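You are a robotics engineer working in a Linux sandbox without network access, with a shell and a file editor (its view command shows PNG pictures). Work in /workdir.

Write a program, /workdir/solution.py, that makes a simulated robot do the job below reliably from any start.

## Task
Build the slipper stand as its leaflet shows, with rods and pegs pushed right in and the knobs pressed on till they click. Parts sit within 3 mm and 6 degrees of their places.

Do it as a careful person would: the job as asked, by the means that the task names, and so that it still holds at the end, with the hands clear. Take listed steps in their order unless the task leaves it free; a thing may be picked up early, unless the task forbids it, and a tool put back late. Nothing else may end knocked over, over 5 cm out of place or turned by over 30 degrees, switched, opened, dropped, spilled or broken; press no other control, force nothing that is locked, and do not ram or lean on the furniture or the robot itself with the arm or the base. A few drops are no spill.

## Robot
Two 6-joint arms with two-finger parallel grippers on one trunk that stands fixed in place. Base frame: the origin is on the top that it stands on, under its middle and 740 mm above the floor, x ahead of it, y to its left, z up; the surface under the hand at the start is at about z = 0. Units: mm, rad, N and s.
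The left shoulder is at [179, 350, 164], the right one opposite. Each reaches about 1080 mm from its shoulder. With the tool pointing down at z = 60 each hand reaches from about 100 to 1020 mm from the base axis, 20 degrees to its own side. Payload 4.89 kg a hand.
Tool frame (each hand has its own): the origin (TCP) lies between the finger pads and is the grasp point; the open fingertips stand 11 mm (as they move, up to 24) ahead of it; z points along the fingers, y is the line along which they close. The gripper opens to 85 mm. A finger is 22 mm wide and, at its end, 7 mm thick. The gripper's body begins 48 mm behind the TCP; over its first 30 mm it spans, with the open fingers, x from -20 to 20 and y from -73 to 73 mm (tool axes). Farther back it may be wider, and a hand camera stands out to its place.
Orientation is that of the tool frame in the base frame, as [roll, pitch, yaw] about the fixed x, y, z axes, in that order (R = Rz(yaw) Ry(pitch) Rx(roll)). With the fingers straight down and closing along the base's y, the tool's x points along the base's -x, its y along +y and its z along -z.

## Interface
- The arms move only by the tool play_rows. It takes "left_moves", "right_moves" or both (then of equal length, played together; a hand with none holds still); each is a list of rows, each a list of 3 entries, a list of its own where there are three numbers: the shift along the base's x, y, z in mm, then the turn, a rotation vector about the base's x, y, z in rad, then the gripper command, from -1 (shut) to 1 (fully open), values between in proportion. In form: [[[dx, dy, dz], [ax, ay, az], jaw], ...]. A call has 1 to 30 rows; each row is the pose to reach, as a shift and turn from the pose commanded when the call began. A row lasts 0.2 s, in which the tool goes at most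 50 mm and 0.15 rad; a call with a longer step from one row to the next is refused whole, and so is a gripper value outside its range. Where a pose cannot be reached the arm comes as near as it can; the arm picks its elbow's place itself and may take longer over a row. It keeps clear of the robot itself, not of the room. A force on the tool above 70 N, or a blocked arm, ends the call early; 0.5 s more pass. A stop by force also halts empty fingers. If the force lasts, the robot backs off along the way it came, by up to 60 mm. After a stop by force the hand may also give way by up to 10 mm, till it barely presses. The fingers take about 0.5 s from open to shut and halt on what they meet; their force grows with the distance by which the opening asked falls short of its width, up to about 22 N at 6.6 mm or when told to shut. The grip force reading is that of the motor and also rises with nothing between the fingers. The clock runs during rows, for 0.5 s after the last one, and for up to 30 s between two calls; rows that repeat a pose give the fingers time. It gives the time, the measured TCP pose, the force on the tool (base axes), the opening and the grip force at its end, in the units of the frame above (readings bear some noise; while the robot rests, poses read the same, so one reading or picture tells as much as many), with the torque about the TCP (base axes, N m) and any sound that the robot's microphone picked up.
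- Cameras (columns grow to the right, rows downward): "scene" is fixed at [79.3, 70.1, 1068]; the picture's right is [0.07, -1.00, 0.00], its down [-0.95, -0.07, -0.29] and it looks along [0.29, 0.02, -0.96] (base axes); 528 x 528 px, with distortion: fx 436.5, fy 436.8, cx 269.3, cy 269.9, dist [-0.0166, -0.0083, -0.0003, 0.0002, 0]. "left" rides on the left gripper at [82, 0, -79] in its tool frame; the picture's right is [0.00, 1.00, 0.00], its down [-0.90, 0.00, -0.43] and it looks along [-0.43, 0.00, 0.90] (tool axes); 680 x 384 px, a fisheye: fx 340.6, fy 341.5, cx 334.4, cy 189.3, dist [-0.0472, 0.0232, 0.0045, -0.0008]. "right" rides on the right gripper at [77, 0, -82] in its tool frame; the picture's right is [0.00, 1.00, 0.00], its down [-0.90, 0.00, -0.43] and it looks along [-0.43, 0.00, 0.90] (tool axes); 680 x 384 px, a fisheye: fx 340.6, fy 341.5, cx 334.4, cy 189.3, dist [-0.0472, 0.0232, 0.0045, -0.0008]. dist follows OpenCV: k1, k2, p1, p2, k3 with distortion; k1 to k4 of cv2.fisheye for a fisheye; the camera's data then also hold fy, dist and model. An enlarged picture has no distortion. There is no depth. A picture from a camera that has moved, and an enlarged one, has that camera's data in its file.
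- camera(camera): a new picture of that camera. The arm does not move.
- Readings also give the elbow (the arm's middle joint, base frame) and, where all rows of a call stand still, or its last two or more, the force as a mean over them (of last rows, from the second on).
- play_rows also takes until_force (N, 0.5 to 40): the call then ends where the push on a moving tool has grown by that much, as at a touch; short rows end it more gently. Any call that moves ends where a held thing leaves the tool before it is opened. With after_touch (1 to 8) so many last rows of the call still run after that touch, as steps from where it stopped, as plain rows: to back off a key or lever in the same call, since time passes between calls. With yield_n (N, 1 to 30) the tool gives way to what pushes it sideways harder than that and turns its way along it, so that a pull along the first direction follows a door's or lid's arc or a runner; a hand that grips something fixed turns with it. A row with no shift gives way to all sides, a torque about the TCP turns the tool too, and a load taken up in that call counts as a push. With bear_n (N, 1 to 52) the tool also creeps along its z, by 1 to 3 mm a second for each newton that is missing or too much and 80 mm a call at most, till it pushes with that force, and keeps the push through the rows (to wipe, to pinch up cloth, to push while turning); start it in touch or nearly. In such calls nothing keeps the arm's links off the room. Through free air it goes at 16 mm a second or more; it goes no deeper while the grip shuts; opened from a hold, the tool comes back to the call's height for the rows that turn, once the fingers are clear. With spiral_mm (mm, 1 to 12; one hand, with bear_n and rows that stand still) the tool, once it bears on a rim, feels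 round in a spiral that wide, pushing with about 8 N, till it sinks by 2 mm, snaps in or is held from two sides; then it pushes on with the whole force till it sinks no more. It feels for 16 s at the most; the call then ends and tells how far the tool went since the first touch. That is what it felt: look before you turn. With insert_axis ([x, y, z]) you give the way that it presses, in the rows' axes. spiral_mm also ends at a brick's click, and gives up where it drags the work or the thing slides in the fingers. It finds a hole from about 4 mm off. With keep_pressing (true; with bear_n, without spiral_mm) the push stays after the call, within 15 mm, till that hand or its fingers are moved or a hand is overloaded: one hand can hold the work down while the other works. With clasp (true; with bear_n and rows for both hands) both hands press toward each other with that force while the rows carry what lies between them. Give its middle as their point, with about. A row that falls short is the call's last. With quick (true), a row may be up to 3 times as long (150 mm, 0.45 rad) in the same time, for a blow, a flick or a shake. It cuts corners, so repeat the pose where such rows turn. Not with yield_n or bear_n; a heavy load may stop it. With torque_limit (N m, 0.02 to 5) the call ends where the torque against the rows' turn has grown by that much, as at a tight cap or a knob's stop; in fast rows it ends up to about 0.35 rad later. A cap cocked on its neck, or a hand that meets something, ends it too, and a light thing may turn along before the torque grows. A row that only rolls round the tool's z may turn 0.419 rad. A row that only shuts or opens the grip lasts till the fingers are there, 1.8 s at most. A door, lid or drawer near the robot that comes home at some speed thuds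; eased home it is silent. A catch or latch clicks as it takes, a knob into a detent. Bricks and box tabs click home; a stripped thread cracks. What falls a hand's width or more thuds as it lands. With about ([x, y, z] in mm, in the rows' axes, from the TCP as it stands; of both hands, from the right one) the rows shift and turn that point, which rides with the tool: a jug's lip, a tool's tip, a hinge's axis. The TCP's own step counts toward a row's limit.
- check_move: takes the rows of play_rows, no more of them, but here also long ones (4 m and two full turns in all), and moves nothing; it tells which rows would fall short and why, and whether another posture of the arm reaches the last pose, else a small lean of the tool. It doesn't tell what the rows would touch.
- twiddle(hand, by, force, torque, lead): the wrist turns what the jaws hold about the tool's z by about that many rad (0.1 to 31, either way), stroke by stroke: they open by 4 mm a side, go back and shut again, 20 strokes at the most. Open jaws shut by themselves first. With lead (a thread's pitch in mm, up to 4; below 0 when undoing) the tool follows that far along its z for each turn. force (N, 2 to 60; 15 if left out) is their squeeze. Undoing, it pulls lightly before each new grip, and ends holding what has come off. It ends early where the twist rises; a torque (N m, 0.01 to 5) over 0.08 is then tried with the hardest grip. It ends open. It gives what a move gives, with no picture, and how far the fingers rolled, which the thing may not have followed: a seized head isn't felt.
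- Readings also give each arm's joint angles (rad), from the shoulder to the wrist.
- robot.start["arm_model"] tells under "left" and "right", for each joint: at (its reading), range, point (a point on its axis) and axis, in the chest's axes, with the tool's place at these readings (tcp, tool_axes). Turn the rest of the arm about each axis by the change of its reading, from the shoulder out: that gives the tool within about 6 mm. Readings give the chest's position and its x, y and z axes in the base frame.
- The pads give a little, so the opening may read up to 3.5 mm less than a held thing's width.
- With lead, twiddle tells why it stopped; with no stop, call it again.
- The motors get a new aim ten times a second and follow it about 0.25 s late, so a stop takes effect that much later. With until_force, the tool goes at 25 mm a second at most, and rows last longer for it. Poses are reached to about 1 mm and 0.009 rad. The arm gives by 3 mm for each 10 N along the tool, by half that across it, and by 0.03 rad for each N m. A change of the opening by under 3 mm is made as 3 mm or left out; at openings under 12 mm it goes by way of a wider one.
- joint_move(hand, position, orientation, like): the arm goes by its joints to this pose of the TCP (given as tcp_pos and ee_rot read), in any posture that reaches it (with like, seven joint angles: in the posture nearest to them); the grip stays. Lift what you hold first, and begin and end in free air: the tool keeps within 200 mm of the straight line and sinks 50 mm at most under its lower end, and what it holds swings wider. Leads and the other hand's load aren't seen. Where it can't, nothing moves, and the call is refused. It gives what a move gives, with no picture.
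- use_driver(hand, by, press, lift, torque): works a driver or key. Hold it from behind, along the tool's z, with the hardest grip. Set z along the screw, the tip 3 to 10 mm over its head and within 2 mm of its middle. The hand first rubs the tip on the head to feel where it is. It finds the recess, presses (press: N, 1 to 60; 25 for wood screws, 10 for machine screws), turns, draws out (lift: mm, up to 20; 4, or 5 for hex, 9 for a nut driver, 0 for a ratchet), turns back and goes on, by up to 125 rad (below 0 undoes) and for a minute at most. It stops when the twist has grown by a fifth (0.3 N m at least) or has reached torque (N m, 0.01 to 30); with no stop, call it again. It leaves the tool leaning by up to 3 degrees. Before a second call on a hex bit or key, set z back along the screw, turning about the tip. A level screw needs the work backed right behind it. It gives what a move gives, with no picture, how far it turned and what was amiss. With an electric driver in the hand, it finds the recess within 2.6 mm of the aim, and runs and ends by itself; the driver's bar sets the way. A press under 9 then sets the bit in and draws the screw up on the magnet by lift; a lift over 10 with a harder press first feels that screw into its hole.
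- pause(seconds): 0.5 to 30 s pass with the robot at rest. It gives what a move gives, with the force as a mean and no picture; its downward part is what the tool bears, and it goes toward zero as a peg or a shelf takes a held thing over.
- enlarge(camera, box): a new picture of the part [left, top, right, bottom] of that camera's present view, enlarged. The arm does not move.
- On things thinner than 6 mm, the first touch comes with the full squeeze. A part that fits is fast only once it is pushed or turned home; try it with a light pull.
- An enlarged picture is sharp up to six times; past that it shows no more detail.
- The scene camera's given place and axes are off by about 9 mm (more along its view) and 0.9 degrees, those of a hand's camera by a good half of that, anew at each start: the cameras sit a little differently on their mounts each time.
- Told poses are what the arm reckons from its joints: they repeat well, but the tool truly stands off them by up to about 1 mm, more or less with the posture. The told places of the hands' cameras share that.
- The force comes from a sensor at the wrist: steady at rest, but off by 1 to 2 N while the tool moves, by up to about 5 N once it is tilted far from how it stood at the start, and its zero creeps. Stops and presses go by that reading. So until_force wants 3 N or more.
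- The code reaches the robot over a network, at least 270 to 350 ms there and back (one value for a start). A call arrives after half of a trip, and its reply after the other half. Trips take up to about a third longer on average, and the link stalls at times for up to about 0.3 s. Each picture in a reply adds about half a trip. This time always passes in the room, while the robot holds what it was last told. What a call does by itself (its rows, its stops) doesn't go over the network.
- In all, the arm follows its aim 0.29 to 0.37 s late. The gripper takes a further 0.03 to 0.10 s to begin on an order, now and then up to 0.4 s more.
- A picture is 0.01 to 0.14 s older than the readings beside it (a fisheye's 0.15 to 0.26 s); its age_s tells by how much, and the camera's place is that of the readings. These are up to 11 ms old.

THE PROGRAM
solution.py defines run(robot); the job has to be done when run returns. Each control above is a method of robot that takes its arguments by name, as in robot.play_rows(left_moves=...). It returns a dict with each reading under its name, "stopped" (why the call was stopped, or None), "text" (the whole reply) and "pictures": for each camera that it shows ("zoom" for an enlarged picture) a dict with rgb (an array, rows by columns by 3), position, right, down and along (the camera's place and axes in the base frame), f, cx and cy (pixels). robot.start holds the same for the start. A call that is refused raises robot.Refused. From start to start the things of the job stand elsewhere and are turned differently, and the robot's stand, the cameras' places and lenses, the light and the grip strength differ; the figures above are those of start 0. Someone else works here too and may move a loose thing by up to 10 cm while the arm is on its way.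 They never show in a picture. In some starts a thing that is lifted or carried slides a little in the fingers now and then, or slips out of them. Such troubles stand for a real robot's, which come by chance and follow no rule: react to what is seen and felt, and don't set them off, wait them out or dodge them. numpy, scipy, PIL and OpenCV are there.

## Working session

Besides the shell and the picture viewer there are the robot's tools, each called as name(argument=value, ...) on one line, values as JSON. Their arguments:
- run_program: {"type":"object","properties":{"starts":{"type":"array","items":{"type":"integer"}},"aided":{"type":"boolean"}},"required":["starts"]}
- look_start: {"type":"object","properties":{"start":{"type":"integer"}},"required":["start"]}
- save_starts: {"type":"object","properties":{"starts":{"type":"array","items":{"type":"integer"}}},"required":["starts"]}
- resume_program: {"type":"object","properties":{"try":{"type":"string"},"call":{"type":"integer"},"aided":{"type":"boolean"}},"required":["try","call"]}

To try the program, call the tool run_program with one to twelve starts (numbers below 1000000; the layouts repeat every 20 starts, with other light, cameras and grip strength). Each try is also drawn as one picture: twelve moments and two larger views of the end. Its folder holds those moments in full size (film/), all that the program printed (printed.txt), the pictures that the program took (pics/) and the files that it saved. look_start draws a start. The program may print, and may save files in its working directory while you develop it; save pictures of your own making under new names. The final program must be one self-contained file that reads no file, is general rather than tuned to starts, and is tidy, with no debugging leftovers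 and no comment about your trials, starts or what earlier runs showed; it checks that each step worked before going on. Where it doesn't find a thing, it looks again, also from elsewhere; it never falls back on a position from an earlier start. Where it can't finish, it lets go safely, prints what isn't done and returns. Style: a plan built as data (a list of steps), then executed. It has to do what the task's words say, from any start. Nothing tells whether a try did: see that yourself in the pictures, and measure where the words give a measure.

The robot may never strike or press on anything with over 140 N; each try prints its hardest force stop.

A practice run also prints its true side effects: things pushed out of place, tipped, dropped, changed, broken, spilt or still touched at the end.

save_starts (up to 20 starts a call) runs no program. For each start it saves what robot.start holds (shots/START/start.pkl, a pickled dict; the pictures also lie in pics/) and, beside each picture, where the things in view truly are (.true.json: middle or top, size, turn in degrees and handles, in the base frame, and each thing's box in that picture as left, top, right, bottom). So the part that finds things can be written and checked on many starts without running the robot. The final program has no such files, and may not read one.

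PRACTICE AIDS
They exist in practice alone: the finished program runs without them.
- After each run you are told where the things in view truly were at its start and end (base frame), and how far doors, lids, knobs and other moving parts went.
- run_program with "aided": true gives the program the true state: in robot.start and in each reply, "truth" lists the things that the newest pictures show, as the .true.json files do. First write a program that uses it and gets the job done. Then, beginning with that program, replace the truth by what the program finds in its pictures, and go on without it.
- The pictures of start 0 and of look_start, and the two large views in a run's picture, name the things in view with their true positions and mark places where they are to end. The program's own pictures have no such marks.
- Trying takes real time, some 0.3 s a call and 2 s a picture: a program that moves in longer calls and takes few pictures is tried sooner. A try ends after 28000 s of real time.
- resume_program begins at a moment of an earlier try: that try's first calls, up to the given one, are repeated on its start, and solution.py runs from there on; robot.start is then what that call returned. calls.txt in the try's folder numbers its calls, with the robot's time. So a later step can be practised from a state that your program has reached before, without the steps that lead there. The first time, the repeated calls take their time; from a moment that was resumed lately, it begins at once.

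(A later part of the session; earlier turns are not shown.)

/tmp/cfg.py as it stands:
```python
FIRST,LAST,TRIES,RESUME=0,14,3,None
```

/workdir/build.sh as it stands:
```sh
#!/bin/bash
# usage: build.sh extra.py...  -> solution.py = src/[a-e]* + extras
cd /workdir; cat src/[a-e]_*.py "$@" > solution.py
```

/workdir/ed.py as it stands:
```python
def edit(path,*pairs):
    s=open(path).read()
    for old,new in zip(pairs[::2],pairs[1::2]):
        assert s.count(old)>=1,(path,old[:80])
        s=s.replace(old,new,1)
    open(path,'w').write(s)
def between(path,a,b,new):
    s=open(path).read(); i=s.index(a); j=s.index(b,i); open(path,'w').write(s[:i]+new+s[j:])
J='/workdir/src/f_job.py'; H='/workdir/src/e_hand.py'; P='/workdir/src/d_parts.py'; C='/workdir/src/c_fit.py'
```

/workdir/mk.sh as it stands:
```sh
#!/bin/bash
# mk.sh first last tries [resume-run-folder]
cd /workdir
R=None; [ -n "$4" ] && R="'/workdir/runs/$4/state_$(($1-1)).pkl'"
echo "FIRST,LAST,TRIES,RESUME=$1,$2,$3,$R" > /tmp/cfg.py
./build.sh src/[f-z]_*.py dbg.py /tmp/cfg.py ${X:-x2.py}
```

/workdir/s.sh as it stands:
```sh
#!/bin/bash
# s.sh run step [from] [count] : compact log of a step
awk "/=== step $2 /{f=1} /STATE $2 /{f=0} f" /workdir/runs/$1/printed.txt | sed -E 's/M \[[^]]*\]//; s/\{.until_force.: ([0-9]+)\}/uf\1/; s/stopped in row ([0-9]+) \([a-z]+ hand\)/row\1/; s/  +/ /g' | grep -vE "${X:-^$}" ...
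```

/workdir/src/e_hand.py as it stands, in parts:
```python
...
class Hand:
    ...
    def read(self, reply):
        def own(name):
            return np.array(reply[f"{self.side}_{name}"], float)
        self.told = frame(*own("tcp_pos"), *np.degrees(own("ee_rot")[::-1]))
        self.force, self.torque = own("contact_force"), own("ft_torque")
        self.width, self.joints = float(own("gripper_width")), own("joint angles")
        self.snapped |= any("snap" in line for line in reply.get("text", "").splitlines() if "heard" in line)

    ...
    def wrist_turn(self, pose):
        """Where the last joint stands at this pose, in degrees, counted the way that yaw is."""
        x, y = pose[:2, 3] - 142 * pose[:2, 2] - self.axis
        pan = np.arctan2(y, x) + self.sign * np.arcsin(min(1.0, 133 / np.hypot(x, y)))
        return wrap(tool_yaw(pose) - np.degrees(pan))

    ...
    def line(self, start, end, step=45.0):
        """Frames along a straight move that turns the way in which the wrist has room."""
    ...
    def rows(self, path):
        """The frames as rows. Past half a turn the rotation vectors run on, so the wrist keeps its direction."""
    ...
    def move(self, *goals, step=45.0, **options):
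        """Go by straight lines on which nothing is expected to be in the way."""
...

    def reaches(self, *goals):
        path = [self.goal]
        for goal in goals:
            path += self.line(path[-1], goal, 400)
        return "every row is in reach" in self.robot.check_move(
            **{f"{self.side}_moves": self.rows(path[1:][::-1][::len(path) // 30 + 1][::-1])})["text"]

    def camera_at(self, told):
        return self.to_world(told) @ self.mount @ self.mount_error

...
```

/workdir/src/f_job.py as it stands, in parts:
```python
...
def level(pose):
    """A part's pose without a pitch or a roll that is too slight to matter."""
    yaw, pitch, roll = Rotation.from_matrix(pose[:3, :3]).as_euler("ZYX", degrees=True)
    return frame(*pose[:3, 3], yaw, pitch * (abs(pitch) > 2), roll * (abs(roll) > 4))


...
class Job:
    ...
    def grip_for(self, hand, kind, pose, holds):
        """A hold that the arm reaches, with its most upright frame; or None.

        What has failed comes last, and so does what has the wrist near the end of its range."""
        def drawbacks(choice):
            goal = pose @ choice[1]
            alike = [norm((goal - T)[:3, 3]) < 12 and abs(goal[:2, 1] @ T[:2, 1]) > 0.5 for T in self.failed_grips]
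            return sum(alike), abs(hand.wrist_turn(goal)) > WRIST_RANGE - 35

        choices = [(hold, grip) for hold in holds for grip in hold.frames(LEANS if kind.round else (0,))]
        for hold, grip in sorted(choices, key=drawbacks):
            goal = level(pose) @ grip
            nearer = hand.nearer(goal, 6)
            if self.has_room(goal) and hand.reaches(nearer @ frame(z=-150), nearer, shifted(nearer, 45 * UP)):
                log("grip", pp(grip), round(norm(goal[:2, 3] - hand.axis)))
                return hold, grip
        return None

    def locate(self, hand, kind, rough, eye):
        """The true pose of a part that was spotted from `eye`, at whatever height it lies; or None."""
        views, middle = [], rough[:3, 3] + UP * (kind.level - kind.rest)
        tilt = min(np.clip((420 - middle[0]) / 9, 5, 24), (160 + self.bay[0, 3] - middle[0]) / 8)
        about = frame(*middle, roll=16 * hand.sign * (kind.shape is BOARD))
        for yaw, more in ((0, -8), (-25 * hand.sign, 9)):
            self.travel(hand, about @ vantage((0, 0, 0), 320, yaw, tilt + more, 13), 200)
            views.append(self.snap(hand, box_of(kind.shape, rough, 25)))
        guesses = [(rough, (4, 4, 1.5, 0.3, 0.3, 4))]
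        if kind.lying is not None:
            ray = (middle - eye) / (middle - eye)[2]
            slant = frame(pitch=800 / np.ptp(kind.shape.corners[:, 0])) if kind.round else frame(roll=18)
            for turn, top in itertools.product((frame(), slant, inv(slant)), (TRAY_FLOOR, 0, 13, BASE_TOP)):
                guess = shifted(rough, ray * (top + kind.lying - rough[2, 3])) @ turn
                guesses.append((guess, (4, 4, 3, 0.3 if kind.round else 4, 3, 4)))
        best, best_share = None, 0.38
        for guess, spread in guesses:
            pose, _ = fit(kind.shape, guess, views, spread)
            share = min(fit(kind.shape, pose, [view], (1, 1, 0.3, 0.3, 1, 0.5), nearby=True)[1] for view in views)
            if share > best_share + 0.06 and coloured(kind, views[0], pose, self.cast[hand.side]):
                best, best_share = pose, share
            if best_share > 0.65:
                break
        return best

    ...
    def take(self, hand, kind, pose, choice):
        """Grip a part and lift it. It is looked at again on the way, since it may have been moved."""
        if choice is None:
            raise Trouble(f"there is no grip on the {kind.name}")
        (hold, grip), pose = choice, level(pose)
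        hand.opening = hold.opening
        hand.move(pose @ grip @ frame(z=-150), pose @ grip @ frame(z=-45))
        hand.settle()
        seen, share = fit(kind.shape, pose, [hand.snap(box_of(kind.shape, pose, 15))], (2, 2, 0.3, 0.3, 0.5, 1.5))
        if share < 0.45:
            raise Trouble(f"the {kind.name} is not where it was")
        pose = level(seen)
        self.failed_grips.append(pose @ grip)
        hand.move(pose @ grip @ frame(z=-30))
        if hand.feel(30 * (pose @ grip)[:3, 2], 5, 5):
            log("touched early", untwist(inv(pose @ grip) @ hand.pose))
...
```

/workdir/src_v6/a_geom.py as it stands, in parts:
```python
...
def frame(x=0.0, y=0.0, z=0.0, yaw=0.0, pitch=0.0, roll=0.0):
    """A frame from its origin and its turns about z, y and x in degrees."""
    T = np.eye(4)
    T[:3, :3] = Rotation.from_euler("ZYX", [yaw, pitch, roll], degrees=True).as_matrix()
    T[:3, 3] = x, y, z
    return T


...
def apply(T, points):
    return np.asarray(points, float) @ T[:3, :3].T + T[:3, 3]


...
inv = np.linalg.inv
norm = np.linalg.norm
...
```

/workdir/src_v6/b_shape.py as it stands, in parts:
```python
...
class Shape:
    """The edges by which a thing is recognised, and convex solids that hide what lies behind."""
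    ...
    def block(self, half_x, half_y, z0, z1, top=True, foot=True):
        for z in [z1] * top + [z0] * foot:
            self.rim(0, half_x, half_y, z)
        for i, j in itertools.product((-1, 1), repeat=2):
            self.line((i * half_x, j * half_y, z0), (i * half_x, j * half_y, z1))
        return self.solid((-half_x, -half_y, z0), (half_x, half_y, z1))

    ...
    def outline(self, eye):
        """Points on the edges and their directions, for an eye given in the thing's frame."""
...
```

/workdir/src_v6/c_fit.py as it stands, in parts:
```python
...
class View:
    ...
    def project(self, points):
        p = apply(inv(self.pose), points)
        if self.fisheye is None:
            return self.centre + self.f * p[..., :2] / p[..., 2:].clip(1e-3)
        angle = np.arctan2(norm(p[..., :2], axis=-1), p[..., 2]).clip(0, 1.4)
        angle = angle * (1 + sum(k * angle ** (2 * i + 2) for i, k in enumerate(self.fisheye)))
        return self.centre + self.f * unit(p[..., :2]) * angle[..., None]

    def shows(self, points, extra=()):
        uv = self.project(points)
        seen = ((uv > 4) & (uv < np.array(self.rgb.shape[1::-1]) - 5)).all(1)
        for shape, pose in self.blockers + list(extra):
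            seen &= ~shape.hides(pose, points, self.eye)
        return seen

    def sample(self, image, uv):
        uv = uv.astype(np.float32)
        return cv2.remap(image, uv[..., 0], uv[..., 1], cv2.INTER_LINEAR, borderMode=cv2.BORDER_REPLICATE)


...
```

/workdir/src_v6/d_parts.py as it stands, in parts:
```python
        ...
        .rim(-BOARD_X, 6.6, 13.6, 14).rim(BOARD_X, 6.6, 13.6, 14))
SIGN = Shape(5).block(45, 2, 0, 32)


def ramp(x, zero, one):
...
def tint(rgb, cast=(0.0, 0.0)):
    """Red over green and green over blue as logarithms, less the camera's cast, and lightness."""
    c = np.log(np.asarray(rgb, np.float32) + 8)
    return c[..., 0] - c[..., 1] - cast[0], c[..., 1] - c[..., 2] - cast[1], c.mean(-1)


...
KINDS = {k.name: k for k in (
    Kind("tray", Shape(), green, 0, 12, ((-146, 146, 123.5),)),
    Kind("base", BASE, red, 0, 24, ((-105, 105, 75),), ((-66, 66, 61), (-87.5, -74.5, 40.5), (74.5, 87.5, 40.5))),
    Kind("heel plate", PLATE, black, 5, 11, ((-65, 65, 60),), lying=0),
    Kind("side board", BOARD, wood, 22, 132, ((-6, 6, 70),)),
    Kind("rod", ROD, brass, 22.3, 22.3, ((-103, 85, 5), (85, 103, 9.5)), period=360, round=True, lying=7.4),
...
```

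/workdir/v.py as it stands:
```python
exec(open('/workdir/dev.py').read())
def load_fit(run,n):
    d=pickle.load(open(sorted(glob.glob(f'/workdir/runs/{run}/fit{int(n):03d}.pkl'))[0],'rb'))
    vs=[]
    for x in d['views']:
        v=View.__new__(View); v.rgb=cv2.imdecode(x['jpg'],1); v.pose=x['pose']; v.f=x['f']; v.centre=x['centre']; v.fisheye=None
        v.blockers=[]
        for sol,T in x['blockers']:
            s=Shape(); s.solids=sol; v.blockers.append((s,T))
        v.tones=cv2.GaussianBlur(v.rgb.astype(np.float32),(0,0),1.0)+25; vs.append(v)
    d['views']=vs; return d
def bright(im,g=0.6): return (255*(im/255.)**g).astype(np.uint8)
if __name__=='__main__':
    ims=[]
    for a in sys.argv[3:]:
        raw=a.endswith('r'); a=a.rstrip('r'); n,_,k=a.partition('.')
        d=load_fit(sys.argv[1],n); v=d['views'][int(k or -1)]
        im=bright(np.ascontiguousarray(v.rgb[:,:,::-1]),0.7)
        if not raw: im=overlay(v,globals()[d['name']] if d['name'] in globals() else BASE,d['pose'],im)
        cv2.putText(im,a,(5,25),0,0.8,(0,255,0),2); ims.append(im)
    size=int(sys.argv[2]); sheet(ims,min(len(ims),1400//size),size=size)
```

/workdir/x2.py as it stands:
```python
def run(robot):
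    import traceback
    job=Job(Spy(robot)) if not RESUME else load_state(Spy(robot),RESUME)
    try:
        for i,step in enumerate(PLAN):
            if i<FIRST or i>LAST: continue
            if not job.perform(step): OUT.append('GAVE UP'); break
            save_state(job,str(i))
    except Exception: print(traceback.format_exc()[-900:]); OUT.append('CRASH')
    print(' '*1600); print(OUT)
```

```bash
cd /workdir && X='STATE' W=260 ./s.sh 052_start114 13 | head -40; X='fit|STATE' W=200 ./s.sh 052_start5 7 | grep -B12 -A3 -m1 TROUBLE
```

```text
=== step 13 sign
 #614 r n9 [338.2, -312.2, 423.3] F [0.2, -0.2, -0.9] w 85.2 
found sign [(0.87, '(358.5 -256.5 6.0|y88.6 p0.0 r0.0)'), (0.68, '(394.5 -171.0 6.0|y88.6 p0.0 r0.0)'), (0.64, '(436.5 -205.5 6.0|y12.2 p0.0 r0.0)')]
 #616 r n4 [361.8, -256.5, 269.4] F [0.6, -0.6, 0.3] w 85.2 
 #618 r n6 [422.0, -226.2, 258.1] F [-0.2, -0.3, -0.1] w 85.2 
 fit269 SIGN (361.6 -256.9 8.1|y-90.0 p-0.0 r-0.2) 0.59
 fit270 SIGN~ (361.6 -257.0 8.1|y-90.0 p-0.1 r-0.1) 0.61
 fit271 SIGN~ (361.3 -256.8 8.1|y-90.0 p-0.1 r-0.5) 0.76
 #620 r n6 [389.0, -171.1, 269.3] F [0.8, -1.1, 0.6] w 85.2 
 #622 r n6 [450.4, -144.8, 260.7] F [-0.3, -0.5, -0.3] w 85.2 
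 fit272 SIGN (399.0 -162.8 4.5|y-93.8 p-0.0 r0.0) 0.23
 fit273 SIGN~ (398.9 -162.8 4.5|y-93.7 p-0.1 r0.1) 0.27
 fit274 SIGN~ (399.2 -162.8 4.5|y-93.8 p-0.0 r0.0) 0.38
 #624 r n7 [338.6, -311.6, 422.5] F [0.1, -0.4, -0.5] w 85.2 
found sign [(0.84, '(357.0 -255.0 6.0|y88.6 p0.0 r0.0)'), (0.67, '(394.5 -169.5 6.0|y91.7 p0.0 r0.0)'), (0.64, '(436.5 -205.5 6.0|y12.2 p0.0 r0.0)')]
 #626 r n4 [360.8, -254.6, 269.9] F [0.3, 0.1, 0.6] w 85.2 
 #628 r n6 [421.8, -224.7, 257.6] F [-0.2, -0.6, 0.6] w 85.2 
 fit275 SIGN (361.7 -257.0 7.3|y-90.0 p-0.0 r-0.1) 0.43
 fit276 SIGN~ (361.7 -257.1 7.3|y-90.0 p-0.1 r-0.0) 0.59
 fit277 SIGN~ (361.4 -257.0 7.3|y-90.0 p-0.0 r-0.4) 0.76
 #630 r n6 [389.1, -169.4, 269.9] F [0.0, -0.2, 0.1] w 85.2 
 #632 r n6 [451.1, -143.4, 261.1] F [0.2, -0.8, -0.5] w 85.2 
 fit278 SIGN (399.1 -162.9 4.0|y-93.8 p-0.0 r-0.0) 0.27
 fit279 SIGN~ (399.0 -162.8 4.0|y-93.7 p-0.0 r0.0) 0.30
 fit280 SIGN~ (399.3 -162.8 4.0|y-93.9 p-0.0 r-0.0) 0.38
 #634 r n7 [288.4, -97.1, 422.9] F [0.7, -0.6, -0.6] w 85.2 
found sign [(0.34, '(243.5 -70.0 6.0|y97.8 p0.0 r0.0)')]
 #636 r n6 [370.4, -312.2, 422.4] F [0.1, 0.0, -0.2] w 85.2 
found sign [(0.83, '(358.5 -257.5 6.0|y91.7 p0.0 r0.0)'), (0.56, '(432.0 -206.5 6.0|y15.3 p0.0 r0.0)')]
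 #638 r n4 [361.8, -257.7, 270.0] F [0.5, -0.4, 0.5] w 85.2 
 #640 r n6 [422.3, -227.5, 258.1] F [0.1, -0.1, -0.4] w 85.2 
 fit281 SIGN (361.5 -257.0 6.9|y-90.0 p0.0 r-0.2) 0.63
 fit282 SIGN~ (361.5 -256.9 6.9|y-90.0 p0.1 r-0.2) 0.62
 fit283 SIGN~ (361.3 -257.2 6.9|y-90.0 p0.1 r-0.5) 0.78
 #642 r n7 [288.2, -311.2, 422.6] F [0.4, -0.5, -0.7] w 85.2 
found sign [(0.48, '(246.5 -457.0 6.0|y0.0 p0.0 r0.0)'), (0.44, '(150.5 -206.5 6.0|y88.6 p0.0 r0.0)'), (0.41, '(98.0 -206.5 6.0|y100.8 p0.0 r0.0)')]
 #644 r n5 [299.2, -457.1, 262.9] F [0.0, -0.1, -0.1] w 85.2 
 #646 r n6 [352.3, -407.9, 238.3] F [0.2, -0.3, -0.1] w 85.2 
 fit284 SIGN (245.0 -461.7 5.2|y-0.1 p-0.0 r-0.4) 0.36
 fit285 SIGN~ (245.0 -461.8 5.2|y-0.0 p-0.0 r-0.6) 0.62
=== step 7 front knob
 #333 l n9 [417.5, 387.3, 422.3] F [0.2, -0.5, -0.3] w 85.3 
found knob [(0.72, '(266.0 473.5 22.3|y88.0 p0.0 r0.0)'), (0.33, '(510.5 269.5 22.3|y152.0 p0.0 r0.0)')]
 #335 l n5 [309.5, 472.8, 249.8] F [0.1, -0.4, -0.1] w 85.3 
 #337 l n6 [363.6, 426.9, 226.4] F [0.3, 0.7, -0.5] w 85.3 
grip (0.0 0.0 14.4|y90.0 p0.0 r-180.0) 213
 #341 l n20 [296.9, 458.9, 197.6] F [-0.2, -1.2, -0.4] w 39.7 
 #342 l n12 [265.4, 472.7, 80.6] F [0.3, -0.5, 0.4] w 39.7 
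 #344 l n1 [265.1, 472.3, 65.0] F [0.1, -0.4, -0.2] w 39.7 
 #345 l n6 uf5 [265.1, 472.4, 64.9] F [0.2, -0.6, -0.2] w 39.7 left hand out of reach, approached as far as the arm can: row 1 (row 1: the arm would meet the robot's body; short by 5.0 mm and 0.0 rad)
touched early [ -0.04 0.05 -29.73 -0. 0. -0. ]
front knob: the fingers do not get round the knob
TROUBLE the fingers do not get round the knob
 #348 l n3 [265.1, 472.4, 64.9] F [0.4, -0.6, 0.0] w 47.7 
 #349 l n9 uf15 [264.8, 471.7, 115.3] F [-0.2, -1.0, 0.1] w 47.7 
 #350 l n20 uf15 [265.1, 472.1, 229.6] F [0.7, -0.9, -0.1] w 47.7 
```

```bash
cd /workdir && X='STATE|fit' W=200 ./s.sh 052_start14 11 | grep -B42 -A22 -m1 TROUBLE; grep -h "^found sign" runs/0[3-5]*/printed.txt | awk -F'[(,]' '{print $2}' | sort -n | awk '{a[NR]=$1} END{print NR; for(i=1;i<=NR;i+=int(NR/25)) printf "%s ", a[i]}'
```

```text
117
 0.34 0.36 0.39 0.46 0.48 0.72 0.83 0.83 0.84 0.84 0.84 0.84 0.84 0.84 0.85 0.85 0.85 0.85 0.85 0.86 0.86 0.86 0.87 0.87 0.88 0.88 0.88 0.88 0.89 
```

```bash
cd /workdir && python v.py 052_start114 460 269.0 269.1 269.0r; cat > t15.py <<'E'
exec(open('v.py').read().split("if __name__")[0])
st=pickle.load(open('runs/052_start114/state_0.pkl','rb'))[0]; cast=st['cast']['right']; print(cast)
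kind=KINDS['sign']
for n in (269,275,281):
    d=load_fit('052_start114',n)
    for view in d['views']:
        view.rgb=view.rgb
        pose=d['pose']
        x0, x1, half = kind.outline[-1]
        points = apply(pose, [(x, y, kind.level - kind.rest) for x in np.linspace(x0, x1, 11)[2:-2] for y in (-half / 2, 0, half / 2)])
        print(view.shows(points).sum())
        rgb=view.sample(view.rgb, view.project(points[None]))
        a,b,l=tint(rgb,cast); l=l-np.median(tint(view.rgb[::8, ::8])[2])
        print(rgb[0,:3].tolist(),a[0,:3],b[0,:3],l[0,:3],kind.colour(a,b,l).mean())
E
python t15.py; grep -n "step 11" runs/052_start14/printed.txt; grep -B40 -m1 "TROUBLE the peg is not in its seat" runs/052_start14/printed.txt | cut -c1-170
```

```text
(np.float32(-0.01788807), np.float32(0.029960752))
21
[[30, 37, 29], [34, 42, 35], [42, 50, 40]] [-0.15 -0.16 -0.13] [0.17 0.12 0.16] [-0.9  -0.78 -0.63] 0.0
21
[[68, 68, 53], [51, 53, 41], [44, 46, 34]] [ 0.02 -0.02 -0.02] [0.19 0.19 0.22] [-0.29 -0.52 -0.65] 0.0
21
[[28, 36, 26], [35, 42, 35], [40, 48, 41]] [-0.18 -0.13 -0.14] [0.23 0.12 0.1 ] [-0.92 -0.74 -0.62] 0.0
21
[[71, 71, 54], [53, 56, 41], [40, 42, 31]] [ 0.02 -0.03 -0.02] [0.21 0.24 0.22] [-0.26 -0.49 -0.73] 0.0
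21
[[28, 35, 28], [32, 40, 33], [41, 50, 40]] [-0.16 -0.16 -0.15] [0.15 0.13 0.16] [-0.91 -0.79 -0.61] 0.0
21
[[83, 83, 65], [61, 63, 49], [49, 51, 39]] [ 0.02 -0.01 -0.02] [0.19 0.19 0.2 ] [-0.16 -0.42 -0.61] 0.0
839:=== step 11 left peg
905:=== step 11 left peg
prop (131.4 0.3 169.4|y-0.1 p0.1 r179.9)
   fit305 PEG~ (261.2 147.6 153.2|y98.0 p0.7 r-8.0) 0.60
   fit306 PEG (261.4 146.5 152.8|y97.9 p-0.1 r-8.0) 0.91
load (-7.9 0.3 14.9|y0.4 p0.1 r172.0) 0.91
   #602 l n2  [262.4, 137.7, 167.5] F [-0.1, -0.2, -0.4] M [0.02, 0.0, 0.03] w 14.9 
   fit307 PEG~ (263.6 127.7 152.9|y98.2 p-0.4 r-8.2) 0.91
load (-7.8 0.4 14.9|y0.5 p0.2 r172.0) 0.91
   #604 l n1 {'until_force': 5} [263.1, 132.4, 167.3] F [-0.2, -0.5, -0.5] M [0.09, 0.01, 0.01] w 14.9 
   #605 l n1 {'until_force': 5} [264.2, 130.8, 168.4] F [-0.5, -0.5, -0.6] M [0.07, -0.05, 0.01] w 14.9 
lined (-119.3 0.8 153.5|y179.8 p-0.3 r-8.0) [-89.32   0.68 153.38]
   #606 l n3 {'until_force': 5} [266.0, 117.9, 168.4] F [-0.7, -0.3, -0.2] M [0.05, -0.07, 0.02] w 14.9 
part (-106.3 0.7 153.5|y179.7 p-0.3 r-8.0) 16.3
   #607 l n3  [266.0, 118.0, 168.3] F [-0.8, -0.3, -0.5] M [0.04, -0.08, 0.03] w 27.3 
   #608 l n2  [265.7, 118.2, 228.5] F [-0.2, -0.3, -0.1] M [0.06, -0.02, 0.01] w 27.3 
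   #609 l n3  [258.9, 162.3, 194.5] F [-0.4, -0.6, 0.5] M [0.12, -0.02, 0.02] w 0.0 
   #610 l n5 {'until_force': 5} [258.9, 162.2, 169.8] F [-0.4, -0.9, 0.4] M [0.15, -0.03, 0.02] w 0.0 
   #611 l n10 {'until_force': 10} [262.4, 146.3, 169.2] F [-0.8, -1.2, -0.1] M [0.19, -0.09, 0.01] w 0.0 stopped in row 9 (left hand): TOUCH
prop (-142.7 0.9 169.2|y-179.8 p0.0 r180.0)
   #612 l n3  [259.7, 156.3, 239.3] F [-0.9, -1.3, -0.7] M [0.2, -0.11, 0.02] w 0.0 
   #613 r n3  [304.3, -139.9, 239.3] F [0.2, 0.2, -0.4] M [-0.04, 0.04, -0.01] w 0.0 
settle False [ 0.71 -2.33 -0.13]
   #615 r n16  [379.5, -330.4, 330.1] F [0.0, 0.3, 0.4] M [-0.06, 0.01, 0.0] w 0.0 
settle False [-0.3   0.25 -0.13]
   #617 l n14  [238.9, -1.6, 303.3] F [-0.9, -0.3, -0.5] M [0.04, -0.09, 0.01] w 85.2 
   fit308 BASE~ (282.2 1.9 0.1|y-81.2 p0.0 r0.0) 0.94
   fit309 PEG~ (268.7 90.6 152.9|y98.7 p-0.1 r0.0) 0.24
   fit310 PEG (269.0 82.0 152.0|y99.0 p0.1 r0.0) 0.26
is left peg (-0.3 -0.2 0.1|y-0.1 p-0.1 r0.0) 0.24 False
   #619 l n5  [242.6, 24.1, 303.6] F [-0.9, -1.4, 0.0] M [0.23, -0.09, 0.05] w 85.2 
   fit311 BASE~ (281.7 1.9 0.0|y-81.1 p0.0 r-0.0) 0.73
   fit312 BASE (281.7 2.0 0.0|y-81.0 p0.0 r-0.0) 0.77
   fit313 PEG~ (267.5 90.5 152.7|y98.9 p-0.0 r-0.0) 0.15
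   fit314 PEG (267.4 103.0 152.8|y99.0 p0.2 r0.0) 0.92
is left peg (12.0 -1.6 -0.0|y0.0 p0.2 r0.0) 0.92 True
   #621 l n7  [243.3, -16.3, 302.8] F [-0.3, -0.5, -0.3] M [0.08, -0.01, 0.01] w 85.2 
   fit315 BASE~ (282.2 1.7 0.0|y-81.3 p-0.0 r0.0) 0.95
   fit316 PEG~ (269.1 90.5 152.9|y98.7 p0.0 r-0.0) 0.28
   fit317 PEG (267.3 101.6 153.6|y98.7 p0.0 r-0.0) 0.81
is left peg (11.0 -0.4 0.8|y-0.0 p0.0 r-0.0) 0.81 True
left peg: the peg is not in its seat
TROUBLE the peg is not in its seat
```

View /tmp/m.png

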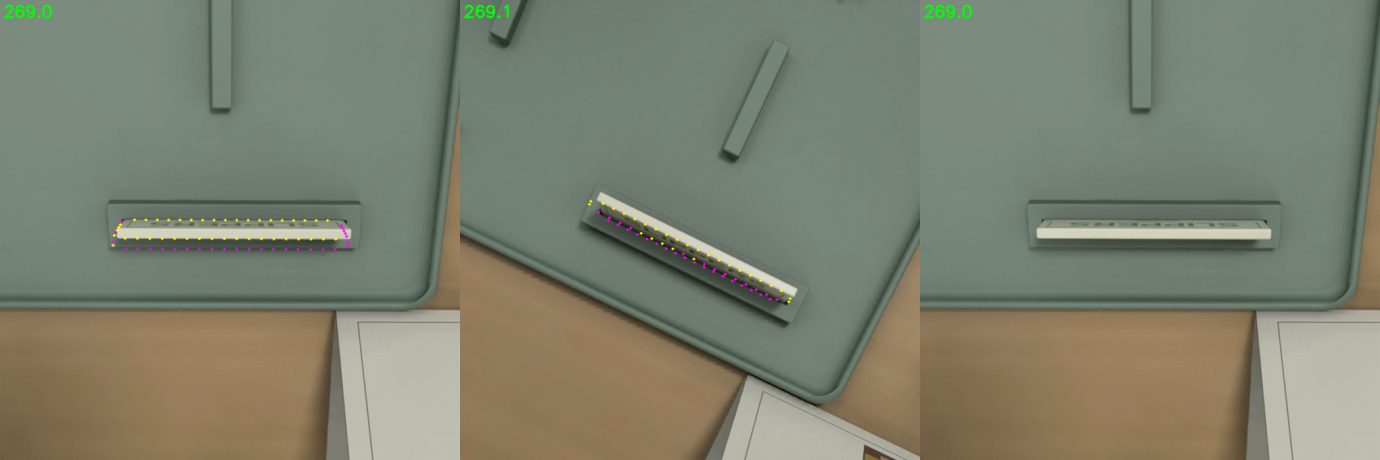

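```bash
cd /workdir && python - <<'E'
from ed import *
between(H,"    def reaches(self, *goals):","    def camera_at",'''    def reaches(self, *goals):
        path = [self.goal]
        for goal in goals:
            path += self.line(path[-1], goal, 400)[::-4][::-1]
        return "every row is in reach" in self.robot.check_move(**{f"{self.side}_moves": self.rows(path[1:])})["text"]

''')
between(J,"        What has failed comes last, and so","        choices = [(hold",'''        What has failed or has a finger on the sign comes last, and so does the yaw that turns the wrist farther."""
        def drawbacks(choice):
            hold, goal = choice[0], pose @ choice[1]
            alike = [norm((goal - T)[:3, 3]) < 12 and abs(goal[:2, 1] @ T[:2, 1]) > 0.5 for T in self.failed_grips]
            x, y, _ = abs(apply(inv(goal) @ self.trays["right"], SIGN_IN_TRAY)).T
            on_sign = ((x < 15) & (abs(y - hold.opening / 2 - 7) < 13)).any()
            return sum(alike) + on_sign, len(hold.yaws) > 1 and abs(hand.wrist_turn(goal)) > 110

''')
edit(P,'''SIGN = Shape(5).block(45, 2, 0, 32)
''','''SIGN = Shape(5).block(45, 2, 0, 32)
SIGN_IN_TRAY = [(x, 88, 38) for x in range(-105, -14, 10)]    # its top edge, as it stands in the right tray's holder
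''')
edit(J,'''        if kind.lying is not None:
            ray =''','''        if kind.lying is None:
            top = frame(z=kind.level - kind.rest)
            guesses += [(rough @ top @ frame(roll=lean) @ inv(top), (3, 3, 1, 2, 0.3, 3)) for lean in (6, -6)]
        else:
            ray =''','''        (hold, grip), pose = choice, level(pose)
        hand.opening = hold.opening
        hand.move(pose @ grip @ frame(z=-150), pose @ grip @ frame(z=-45))
''','''        hold, grip = choice
        hand.opening = hold.opening
        hand.move(*[level(pose) @ grip @ frame(z=-back) for back in (150, 45)])
''')
E
grep -n "for turn, top in" src/f_job.py; awk 'length>120 && !/log\(/{print FILENAME": "FNR": "length}' src/*.py; grep "STATE 12\|STATE 8" runs/052_start114/printed.txt; ./mk.sh 13 14 3 052_start114
```

```text
361:            for turn, top in itertools.product((frame(), slant, inv(slant)), (TRAY_FLOOR, 0, 13, BASE_TOP)):
STATE 8 after call 470
STATE 12 after call 613
```

```bash
cd /workdir && python - <<'E'
from ed import *
edit(J,'''            top = frame(z=kind.level - kind.rest)
            guesses += [(rough @ top @ frame(roll=lean) @ inv(top), (3, 3, 1, 2, 0.3, 3)) for lean in (6, -6)]''','''            crest = frame(z=kind.level - kind.rest)
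            guesses += [(rough @ crest @ frame(roll=lean) @ inv(crest), (3, 3, 1, 2, 0.3, 3)) for lean in (6, -6)]''')
E
./mk.sh 13 14 3 052_start114
```

```text
(no output)
```

resume_program(try="052_start114", call=613)

```text
start 114: the program ran to its end; ended at 1010 s after 35 calls; force stops 0; side effects: none; picture: runs/053_start114/film.png
truly, at the start (base frame, mm): slipper stand base middle [186.0, -14.0, 12.0], turned -102.0 degrees; heel plate middle [313.0, 254.0, 20.0], turned -90.0 degrees; cross rail middle [319.0, -295.0, 19.0], turned 90.0 degrees; slipper sign middle [361.0, -256.0, 22.0], turned -90.0 degrees; side board middle [307.0, 427.0, 86.0], turned -90.0 degrees; brass rod middle [180.0, -318.0, 22.0], turned 0.0 degrees; locking peg middle [188.0, 234.0, 22.0], turned -179.0 degrees; side board middle [307.0, 366.0, 86.0], turned -90.0 degrees; brass rod middle [225.0, -318.0, 22.0], turned 0.0 degrees; locking peg middle [361.0, -396.0, 22.0], turned -172.0 degrees; rod knob middle [188.0, 397.0, 22.0], turned 0.0 degrees; rod knob middle [188.0, 327.0, 22.0], turned 0.0 degrees; slipper stand leaflet middle [495.0, 0.0, 133.0], turned -90.0 degrees; rod tray middle [273.0, -316.0, 10.0], turned -90.0 degrees; blue plug middle [471.0, -697.0, 8.0], turned -90.0 degrees
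truly, at the end (base frame, mm): slipper stand base middle [286.0, 2.0, 12.0], turned -82.0 degrees; heel plate middle [286.0, 3.0, 33.0], turned -82.0 degrees; cross rail middle [288.0, 1.0, 141.0], turned 98.0 degrees; slipper sign middle [288.0, 2.0, 155.0], turned -82.0 degrees; side board middle [275.0, 82.0, 88.0], turned -82.0 degrees; brass rod middle [340.0, 6.0, 115.0], turned 8.0 degrees; locking peg middle [274.0, 90.0, 152.0], turned 8.0 degrees; side board middle [298.0, -79.0, 88.0], turned -82.0 degrees; brass rod middle [234.0, -9.0, 115.0], turned -172.0 degrees; locking peg middle [300.0, -88.0, 152.0], turned -172.0 degrees; rod knob middle [220.0, 93.0, 115.0], turned -172.0 degrees; rod knob middle [325.0, 108.0, 115.0], turned -172.0 degrees; board tray middle [272.0, 315.0, 11.0], turned -90.0 degrees; rod tray middle [272.0, -316.0, 10.0], turned -90.0 degrees; slipper stand leaflet middle [495.0, 0.0, 133.0], turned -90.0 degrees
G (299.7 -87.6 152.8|y-82.1 p0.1 r-0.0) 0.74
is right peg (0.1 0.4 0.0|y-0.3 p0.1 r-0.0) 0.72 True
   fit034 PEG~ (274.0 90.6 152.1|y98.1 p0.1 r-0.0) 0.79
   fit035 PEG (274.0 90.6 152.1|y98.1 p0.1 r-0.0) 0.79
is left peg (0.0 -0.3 -0.7|y-0.1 p0.1 r-0.0) 0.79 True
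   fit036 SIGN~ (287.5 2.2 138.7|y-81.8 p-0.1 r0.0) 0.71
   fit037 SIGN (289.8 2.9 141.5|y-82.1 p0.2 r0.1) 0.81
is sign (-1.0 3.5 2.5|y-0.2 p0.2 r0.1) 0.81 False
   #646 r n5  [253.8, -28.7, 302.7] F [0.4, -0.5, 0.1] M [0.06, 0.11, -0.03] w 85.2 
   fit038 BASE~ (286.3 1.0 -0.3|y-82.0 p-0.0 r0.0) 0.81
   fit039 BASE (286.3 1.0 -0.3|y-82.0 p-0.0 r0.0) 0.80
   fit040 SIGN~ (287.4 1.6 139.2|y-82.2 p-0.2 r0.0) 0.67
   fit041 SIGN (287.4 1.7 139.2|y-82.2 p-0.2 r0.0) 0.67
is sign (-0.4 1.1 0.2|y-0.2 p-0.2 r0.0) 0.67 True
   #648 r n9  [379.4, -330.0, 330.3] F [0.3, -0.5, 0.0] M [0.08, 0.04, -0.03] w 85.2 
STATE 14 after call 648
                                                                                                                                                                                                                                                                                                                                                                                                                                                                                                                                                                                                                                                                                                                                                                                                                                                                                                                                                                                                                                                                                                                                                                                                                                                                                                                                                                                                                                                                                                                                                                                                                                                                
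[]
```

```bash
cd /workdir && X='STATE' W=200 ./s.sh 053_start114 13 | head -44; ./mk.sh 9 14 3 052_start114
```

```text
=== step 13 sign
 #614 r n9 [338.7, -312.0, 422.4] F [0.2, 0.6, -0.4] w 85.2 
found sign [(0.87, '(358.5 -256.5 6.0|y88.6 p0.0 r0.0)'), (0.68, '(394.5 -171.0 6.0|y91.7 p0.0 r0.0)'), (0.64, '(435.0 -207.0 6.0|y15.3 p0.0 r0.0)')]
 #616 r n4 [361.1, -256.1, 270.0] F [0.4, -0.1, 0.7] w 85.2 
 #618 r n6 [422.7, -226.7, 258.5] F [-0.2, -0.4, -0.4] w 85.2 
 fit001 SIGN (361.7 -257.0 7.0|y-90.0 p0.0 r-0.2) 0.60
 fit002 SIGN~ (361.7 -257.0 7.0|y-90.0 p0.1 r-0.1) 0.59
 fit003 SIGN~ (361.5 -257.3 7.0|y-90.0 p0.2 r-0.4) 0.83
 fit004 SIGN (361.5 -255.5 6.7|y-90.1 p-0.2 r6.4) 0.90
 fit005 SIGN~ (361.7 -255.5 6.6|y-90.1 p-0.2 r6.7) 1.00
 fit006 SIGN~ (361.4 -255.6 6.6|y-90.1 p-0.1 r6.2) 0.97
grip (0.0 0.0 40.8|y-0.0 p0.0 r180.0) 339
 #621 r n14 [351.7, -255.8, 92.7] F [-0.1, -0.4, 0.7] w 24.5 
 fit007 SIGN (359.9 -255.7 6.4|y-90.4 p-0.2 r6.1) 0.84
 #623 r n1 [352.0, -255.8, 76.7] F [-0.2, -0.3, 0.7] w 24.5 
 #624 r n6 uf5 [355.6, -255.8, 47.0] F [-0.2, -0.4, 1.1] w 24.5 
 fit008 SIGN (359.9 -255.6 6.5|y-90.3 p-0.2 r5.9) 0.82
 #626 r n3 [355.9, -255.9, 47.1] F [2.1, 0.0, 0.8] w 4.1 
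width 4.1 force [2.1 0. 0.8]
 #627 r n4 [355.1, -255.9, 87.0] F [0.7, -0.1, 0.2] w 4.1 
width 4.1 force [ 0.6 -0.2 0.1] [ 0.05 0.11 -0.04] load (-0.2 -0.0 40.8|y-0.0 p0.0 r180.0)
 #629 r n11 [286.1, 1.6, 218.6] F [0.5, -0.2, 0.3] w 4.1 
 fit009 SIGN~ (285.9 2.0 177.7|y-82.2 p-0.2 r0.3) 0.77
 fit010 SIGN (285.9 2.0 177.8|y-82.1 p-0.3 r0.3) 0.89
load (0.2 1.1 40.9|y0.2 p0.4 r-179.8) 0.89
 fit011 RAIL~ (287.1 1.3 134.1|y-82.0 p-0.0 r-0.0) 0.88
 #632 r n2 [288.4, 1.7, 198.0] F [0.2, -0.3, 0.4] w 4.1 
 fit012 SIGN~ (287.4 2.6 156.5|y-82.1 p0.3 r0.0) 0.93
load (0.1 1.1 41.0|y0.2 p0.3 r-179.8) 0.93
 fit013 RAIL~ (286.9 1.3 134.1|y-82.1 p-0.0 r0.0) 0.88
 #634 r n1 uf5 [287.6, -0.1, 194.8] F [0.9, -0.2, 0.2] w 4.1 
 #635 r n1 uf5 [288.4, 1.8, 191.2] F [0.5, -0.6, 0.4] w 4.1 
lined (-0.5 0.3 150.2|y-0.0 p0.2 r-0.1) [ -0.49 0.28 150.16]
 #636 r n3 uf5 [288.1, 1.8, 180.3] F [0.2, -0.5, 1.1] w 4.1 row3: TOUCH
part (-0.5 -0.0 139.3|y-0.0 p0.2 r-0.1) 0.3
 #637 r n3 [288.1, 1.8, 180.3] F [0.2, -0.7, 0.3] w 24.0 
 #638 r n2 [288.0, 1.5, 240.3] F [0.5, -0.2, 0.0] w 24.0 
settle False [-0.34 0.04 0. ]
 #640 r n14 [242.5, -4.9, 303.3] F [0.4, -0.2, 0.5] w 85.2 
 fit014 BASE~ (286.3 1.2 -0.1|y-81.9 p0.0 r0.0) 0.94
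```

resume_program(try="052_start114", call=470)

```text
start 114: the program ran to its end; ended at 989 s after 156 calls; force stops 0; side effects: none; picture: runs/054_start114/film.png
truly, at the start (base frame, mm): slipper stand base middle [186.0, -14.0, 12.0], turned -102.0 degrees; heel plate middle [313.0, 254.0, 20.0], turned -90.0 degrees; cross rail middle [319.0, -295.0, 19.0], turned 90.0 degrees; slipper sign middle [361.0, -256.0, 22.0], turned -90.0 degrees; side board middle [307.0, 427.0, 86.0], turned -90.0 degrees; brass rod middle [180.0, -318.0, 22.0], turned 0.0 degrees; locking peg middle [188.0, 234.0, 22.0], turned -179.0 degrees; side board middle [307.0, 366.0, 86.0], turned -90.0 degrees; brass rod middle [225.0, -318.0, 22.0], turned 0.0 degrees; locking peg middle [361.0, -396.0, 22.0], turned -172.0 degrees; rod knob middle [188.0, 397.0, 22.0], turned 0.0 degrees; rod knob middle [188.0, 327.0, 22.0], turned 0.0 degrees; slipper stand leaflet middle [495.0, 0.0, 133.0], turned -90.0 degrees; rod tray middle [273.0, -316.0, 10.0], turned -90.0 degrees; blue plug middle [471.0, -697.0, 8.0], turned -90.0 degrees
truly, at the end (base frame, mm): slipper stand base middle [286.0, 2.0, 12.0], turned -82.0 degrees; heel plate middle [286.0, 3.0, 33.0], turned -82.0 degrees; cross rail middle [287.0, 1.0, 141.0], turned 98.0 degrees; slipper sign middle [287.0, 2.0, 155.0], turned -82.0 degrees; side board middle [275.0, 82.0, 88.0], turned -82.0 degrees; brass rod middle [340.0, 7.0, 115.0], turned 8.0 degrees; locking peg middle [275.0, 90.0, 152.0], turned 8.0 degrees; side board middle [298.0, -78.0, 88.0], turned -81.0 degrees; brass rod middle [234.0, -9.0, 115.0], turned -172.0 degrees; locking peg middle [300.0, -88.0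, 152.0], turned -172.0 degrees; rod knob middle [220.0, 93.0, 115.0], turned -172.0 degrees; rod knob middle [325.0, 109.0, 115.0], turned -172.0 degrees; board tray middle [272.0, 315.0, 11.0], turned -90.0 degrees; rod tray middle [272.0, -316.0, 10.0], turned -90.0 degrees; slipper stand leaflet middle [495.0, 0.0, 133.0], turned -90.0 degrees
 0.86
is back knob (-1.5 -0.6 -0.4|y-0.0 p-0.0 r0.0) 0.86 True
   fit089 KNOB~ (219.4 93.0 115.4|y-81.9 p-0.1 r0.0) 0.89
is front knob (-0.8 0.6 0.0|y-0.0 p-0.1 r0.0) 0.89 True
   fit090 RAIL~ (287.1 1.4 133.7|y-81.7 p-0.1 r0.0) 0.87
is cross rail (-0.0 0.6 -0.3|y0.1 p-0.1 r0.0) 0.87 True
   fit091 PEG~ (299.9 -87.5 152.7|y-81.8 p0.0 r0.0) 0.72
   fit092 PEG (299.9 -87.5 152.8|y-81.9 p0.0 r-0.0) 0.80
is right peg (-0.2 0.7 -0.0|y-0.0 p0.0 r-0.0) 0.8 True
   fit093 PEG~ (274.3 90.5 152.3|y98.2 p0.2 r0.0) 0.79
   fit094 PEG (274.4 90.5 152.3|y98.2 p0.2 r0.0) 0.79
is left peg (0.0 -0.6 -0.5|y0.1 p0.2 r0.0) 0.79 True
   fit095 SIGN~ (286.7 1.9 138.7|y-81.8 p-0.0 r0.0) 0.77
   fit096 SIGN (289.8 1.5 141.1|y-81.5 p-0.3 r0.1) 0.66
is sign (-0.6 0.3 -0.3|y-0.0 p-0.0 r0.0) 0.77 True
   #626 r n9  [380.0, -329.9, 330.3] F [0.2, 0.1, -0.2] M [-0.01, 0.06, -0.03] w 85.2 
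STATE 14 after call 626
                                                                                                                                                                                                                                                                                                                                                                                                                                                                                                                                                                                                                                                                                                                                                                                                                                                                                                                                                                                                                                                                                                                                                                                                                                                                                                                                                                                                                                                                                                                                                                                                                                                                
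[]
```

```bash
cd /workdir && sed -i "s/' '\*1600/' '*2600/" x2.py && ./mk.sh 0 14 3 && rm -rf src_v7 && cp -r src src_v7
```

```text
(no output)
```

run_program(starts=[200,201,202,203,204,205,206,207,208,209,214,217])

```text
start 200: the program ran to its end; ended at 955 s after 556 calls; force stops 0; side effects: none; picture: runs/055_start200/film.png
truly, at the start (base frame, mm): slipper stand base middle [355.0, 124.0, 12.0], turned -25.0 degrees; heel plate middle [436.0, 367.0, 20.0], turned -93.0 degrees; cross rail middle [388.0, -201.0, 20.0], turned -93.0 degrees; slipper sign middle [460.0, -145.0, 22.0], turned -93.0 degrees; side board middle [439.0, 539.0, 86.0], turned -93.0 degrees; brass rod middle [277.0, -199.0, 22.0], turned -3.0 degrees; locking peg middle [310.0, 353.0, 22.0], turned 178.0 degrees; side board middle [436.0, 479.0, 86.0], turned -93.0 degrees; brass rod middle [322.0, -201.0, 22.0], turned -3.0 degrees; locking peg middle [454.0, -285.0, 22.0], turned -174.0 degrees; rod knob middle [319.0, 515.0, 22.0], turned -2.0 degrees; rod knob middle [316.0, 445.0, 22.0], turned -2.0 degrees; slipper stand leaflet middle [606.0, 104.0, 133.0], turned -93.0 degrees; board tray middle [399.0, 429.0, 11.0], turned -93.0 degrees; rod tray middle [369.0, -201.0, 10.0], turned -93.0 degrees
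truly, at the end (base frame, mm): slipper stand base middle [402.0, 116.0, 12.0], turned -95.0 degrees; heel plate middle [403.0, 116.0, 33.0], turned -95.0 degrees; cross rail middle [401.0, 115.0, 141.0], turned -95.0 degrees; slipper sign middle [401.0, 116.0, 155.0], turned -95.0 degrees; side board middle [409.0, 197.0, 88.0], turned -95.0 degrees; brass rod middle [456.0, 108.0, 115.0], turned -5.0 degrees; locking peg middle [410.0, 205.0, 152.0], turned 175.0 degrees; side board middle [395.0, 35.0, 88.0], turned -95.0 degrees; brass rod middle [349.0, 118.0, 115.0], turned -5.0 degrees; locking peg middle [393.0, 26.0, 152.0], turned -5.0 degrees; rod knob middle [357.0, 220.0, 115.0], turned -5.0 degrees; rod knob middle [464.0, 211.0, 115.0], turned -5.0 degrees; board tray middle [400.0, 429.0, 11.0], turned -93.0 degrees; rod tray middle [369.0, -201.0, 10.0], turned -93.0 degrees
                                                                                                                                                                                                                                                                                                                                                                                                                                                                                                                                                                                                                                                                                                                                                                                                                                                                                                                                                                                                                                                                                                                                                                                                                                                                                                                                                                                                                                                                                                                                                   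                                                                                                                                                                                                                                                                                                                                                                                                                                                                                                                                                                                                                                                                                                                                                                                                                                                                                                                                                                                                                                             
[]

start 201: the program ran to its end; ended at 967 s after 566 calls; force stops 0; side effects: none; picture: runs/055_start201/film.png
truly, at the start (base frame, mm): slipper stand base middle [236.0, 58.0, 12.0], turned -25.0 degrees; heel plate middle [409.0, 282.0, 20.0], turned -87.0 degrees; cross rail middle [425.0, -204.0, 19.0], turned -72.0 degrees; slipper sign middle [487.0, -224.0, 22.0], turned -87.0 degrees; side board middle [393.0, 454.0, 86.0], turned -87.0 degrees; brass rod middle [310.0, -297.0, 22.0], turned 3.0 degrees; locking peg middle [285.0, 255.0, 22.0], turned -176.0 degrees; side board middle [397.0, 394.0, 86.0], turned -87.0 degrees; brass rod middle [355.0, -294.0, 22.0], turned 3.0 degrees; locking peg middle [495.0, -364.0, 22.0], turned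 -169.0 degrees; rod knob middle [276.0, 417.0, 22.0], turned 4.0 degrees; rod knob middle [280.0, 348.0, 22.0], turned 4.0 degrees; slipper stand leaflet middle [605.0, 39.0, 133.0], turned -87.0 degrees; rod tray middle [402.0, -289.0, 10.0], turned -87.0 degrees; board tray middle [365.0, 340.0, 11.0], turned -87.0 degrees
truly, at the end (base frame, mm): slipper stand base middle [402.0, 27.0, 12.0], turned -90.0 degrees; heel plate middle [401.0, 28.0, 33.0], turned -90.0 degrees; cross rail middle [402.0, 26.0, 141.0], turned -91.0 degrees; slipper sign middle [402.0, 26.0, 155.0], turned -91.0 degrees; side board middle [402.0, 108.0, 88.0], turned -90.0 degrees; brass rod middle [347.0, 25.0, 115.0], turned 0.0 degrees; locking peg middle [403.0, 116.0, 152.0], turned 180.0 degrees; side board middle [401.0, -54.0, 88.0], turned -90.0 degrees; brass rod middle [455.0, 24.0, 115.0], turned 0.0 degrees; locking peg middle [401.0, -64.0, 152.0], turned 180.0 degrees; rod knob middle [348.0, 128.0, 115.0], turned 180.0 degrees; rod knob middle [456.0, 127.0, 115.0], turned 180.0 degrees; board tray middle [365.0, 340.0, 11.0], turned -87.0 degrees; rod tray middle [402.0, -289.0, 10.0], turned -87.0 degrees; slipper stand leaflet middle [605.0, 39.0, 133.0], turned -87.0 degrees
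                                                                                                                                                                                                                                                                                                                                                                                                                                                                                                                                                                                                                                                                                                                                                                                                                                                                                                                                                                                                                                                                                                                                                                                                                                                                                                                                                                                                                                                                                                                                                                                                                                                                                                                                                                                                                                                                                                                                                                                                                                                                                                                                                                                                                                                                                                                                                                                                                                                                                                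                                                                                                
[]

start 202: the program ran to its end; ended at 959 s after 565 calls; force stops 0; side effects: none; picture: runs/055_start202/film.png
truly, at the start (base frame, mm): slipper stand base middle [200.0, 41.0, 12.0], turned 100.0 degrees; heel plate middle [458.0, 282.0, 20.0], turned -97.0 degrees; cross rail middle [371.0, -282.0, 20.0], turned -97.0 degrees; slipper sign middle [448.0, -230.0, 22.0], turned -97.0 degrees; side board middle [473.0, 453.0, 86.0], turned -97.0 degrees; brass rod middle [261.0, -272.0, 22.0], turned -7.0 degrees; locking peg middle [332.0, 276.0, 22.0], turned 174.0 degrees; side board middle [466.0, 394.0, 86.0], turned -97.0 degrees; brass rod middle [306.0, -277.0, 22.0], turned -6.0 degrees; locking peg middle [432.0, -369.0, 22.0], turned -178.0 degrees; rod knob middle [352.0, 438.0, 22.0], turned -6.0 degrees; rod knob middle [344.0, 368.0, 22.0], turned -6.0 degrees; slipper stand leaflet middle [610.0, 8.0, 133.0], turned -97.0 degrees; rod tray middle [353.0, -280.0, 10.0], turned -97.0 degrees; board tray middle [425.0, 346.0, 11.0], turned -97.0 degrees; blue plug middle [571.0, -697.0, 8.0], turned -90.0 degrees
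truly, at the end (base frame, mm): slipper stand base middle [400.0, 32.0, 12.0], turned -97.0 degrees; heel plate middle [400.0, 31.0, 33.0], turned -97.0 degrees; cross rail middle [401.0, 32.0, 141.0], turned -97.0 degrees; slipper sign middle [402.0, 32.0, 155.0], turned -97.0 degrees; side board middle [410.0, 112.0, 88.0], turned -97.0 degrees; brass rod middle [454.0, 24.0, 115.0], turned 173.0 degrees; locking peg middle [412.0, 121.0, 152.0], turned -7.0 degrees; side board middle [392.0, -48.0, 88.0], turned -97.0 degrees; brass rod middle [348.0, 36.0, 115.0], turned -7.0 degrees; locking peg middle [391.0, -58.0, 152.0], turned -7.0 degrees; rod knob middle [360.0, 138.0, 115.0], turned -7.0 degrees; rod knob middle [467.0, 126.0, 115.0], turned -7.0 degrees; board tray middle [426.0, 346.0, 11.0], turned -97.0 degrees; rod tray middle [353.0, -280.0, 10.0], turned -97.0 degrees
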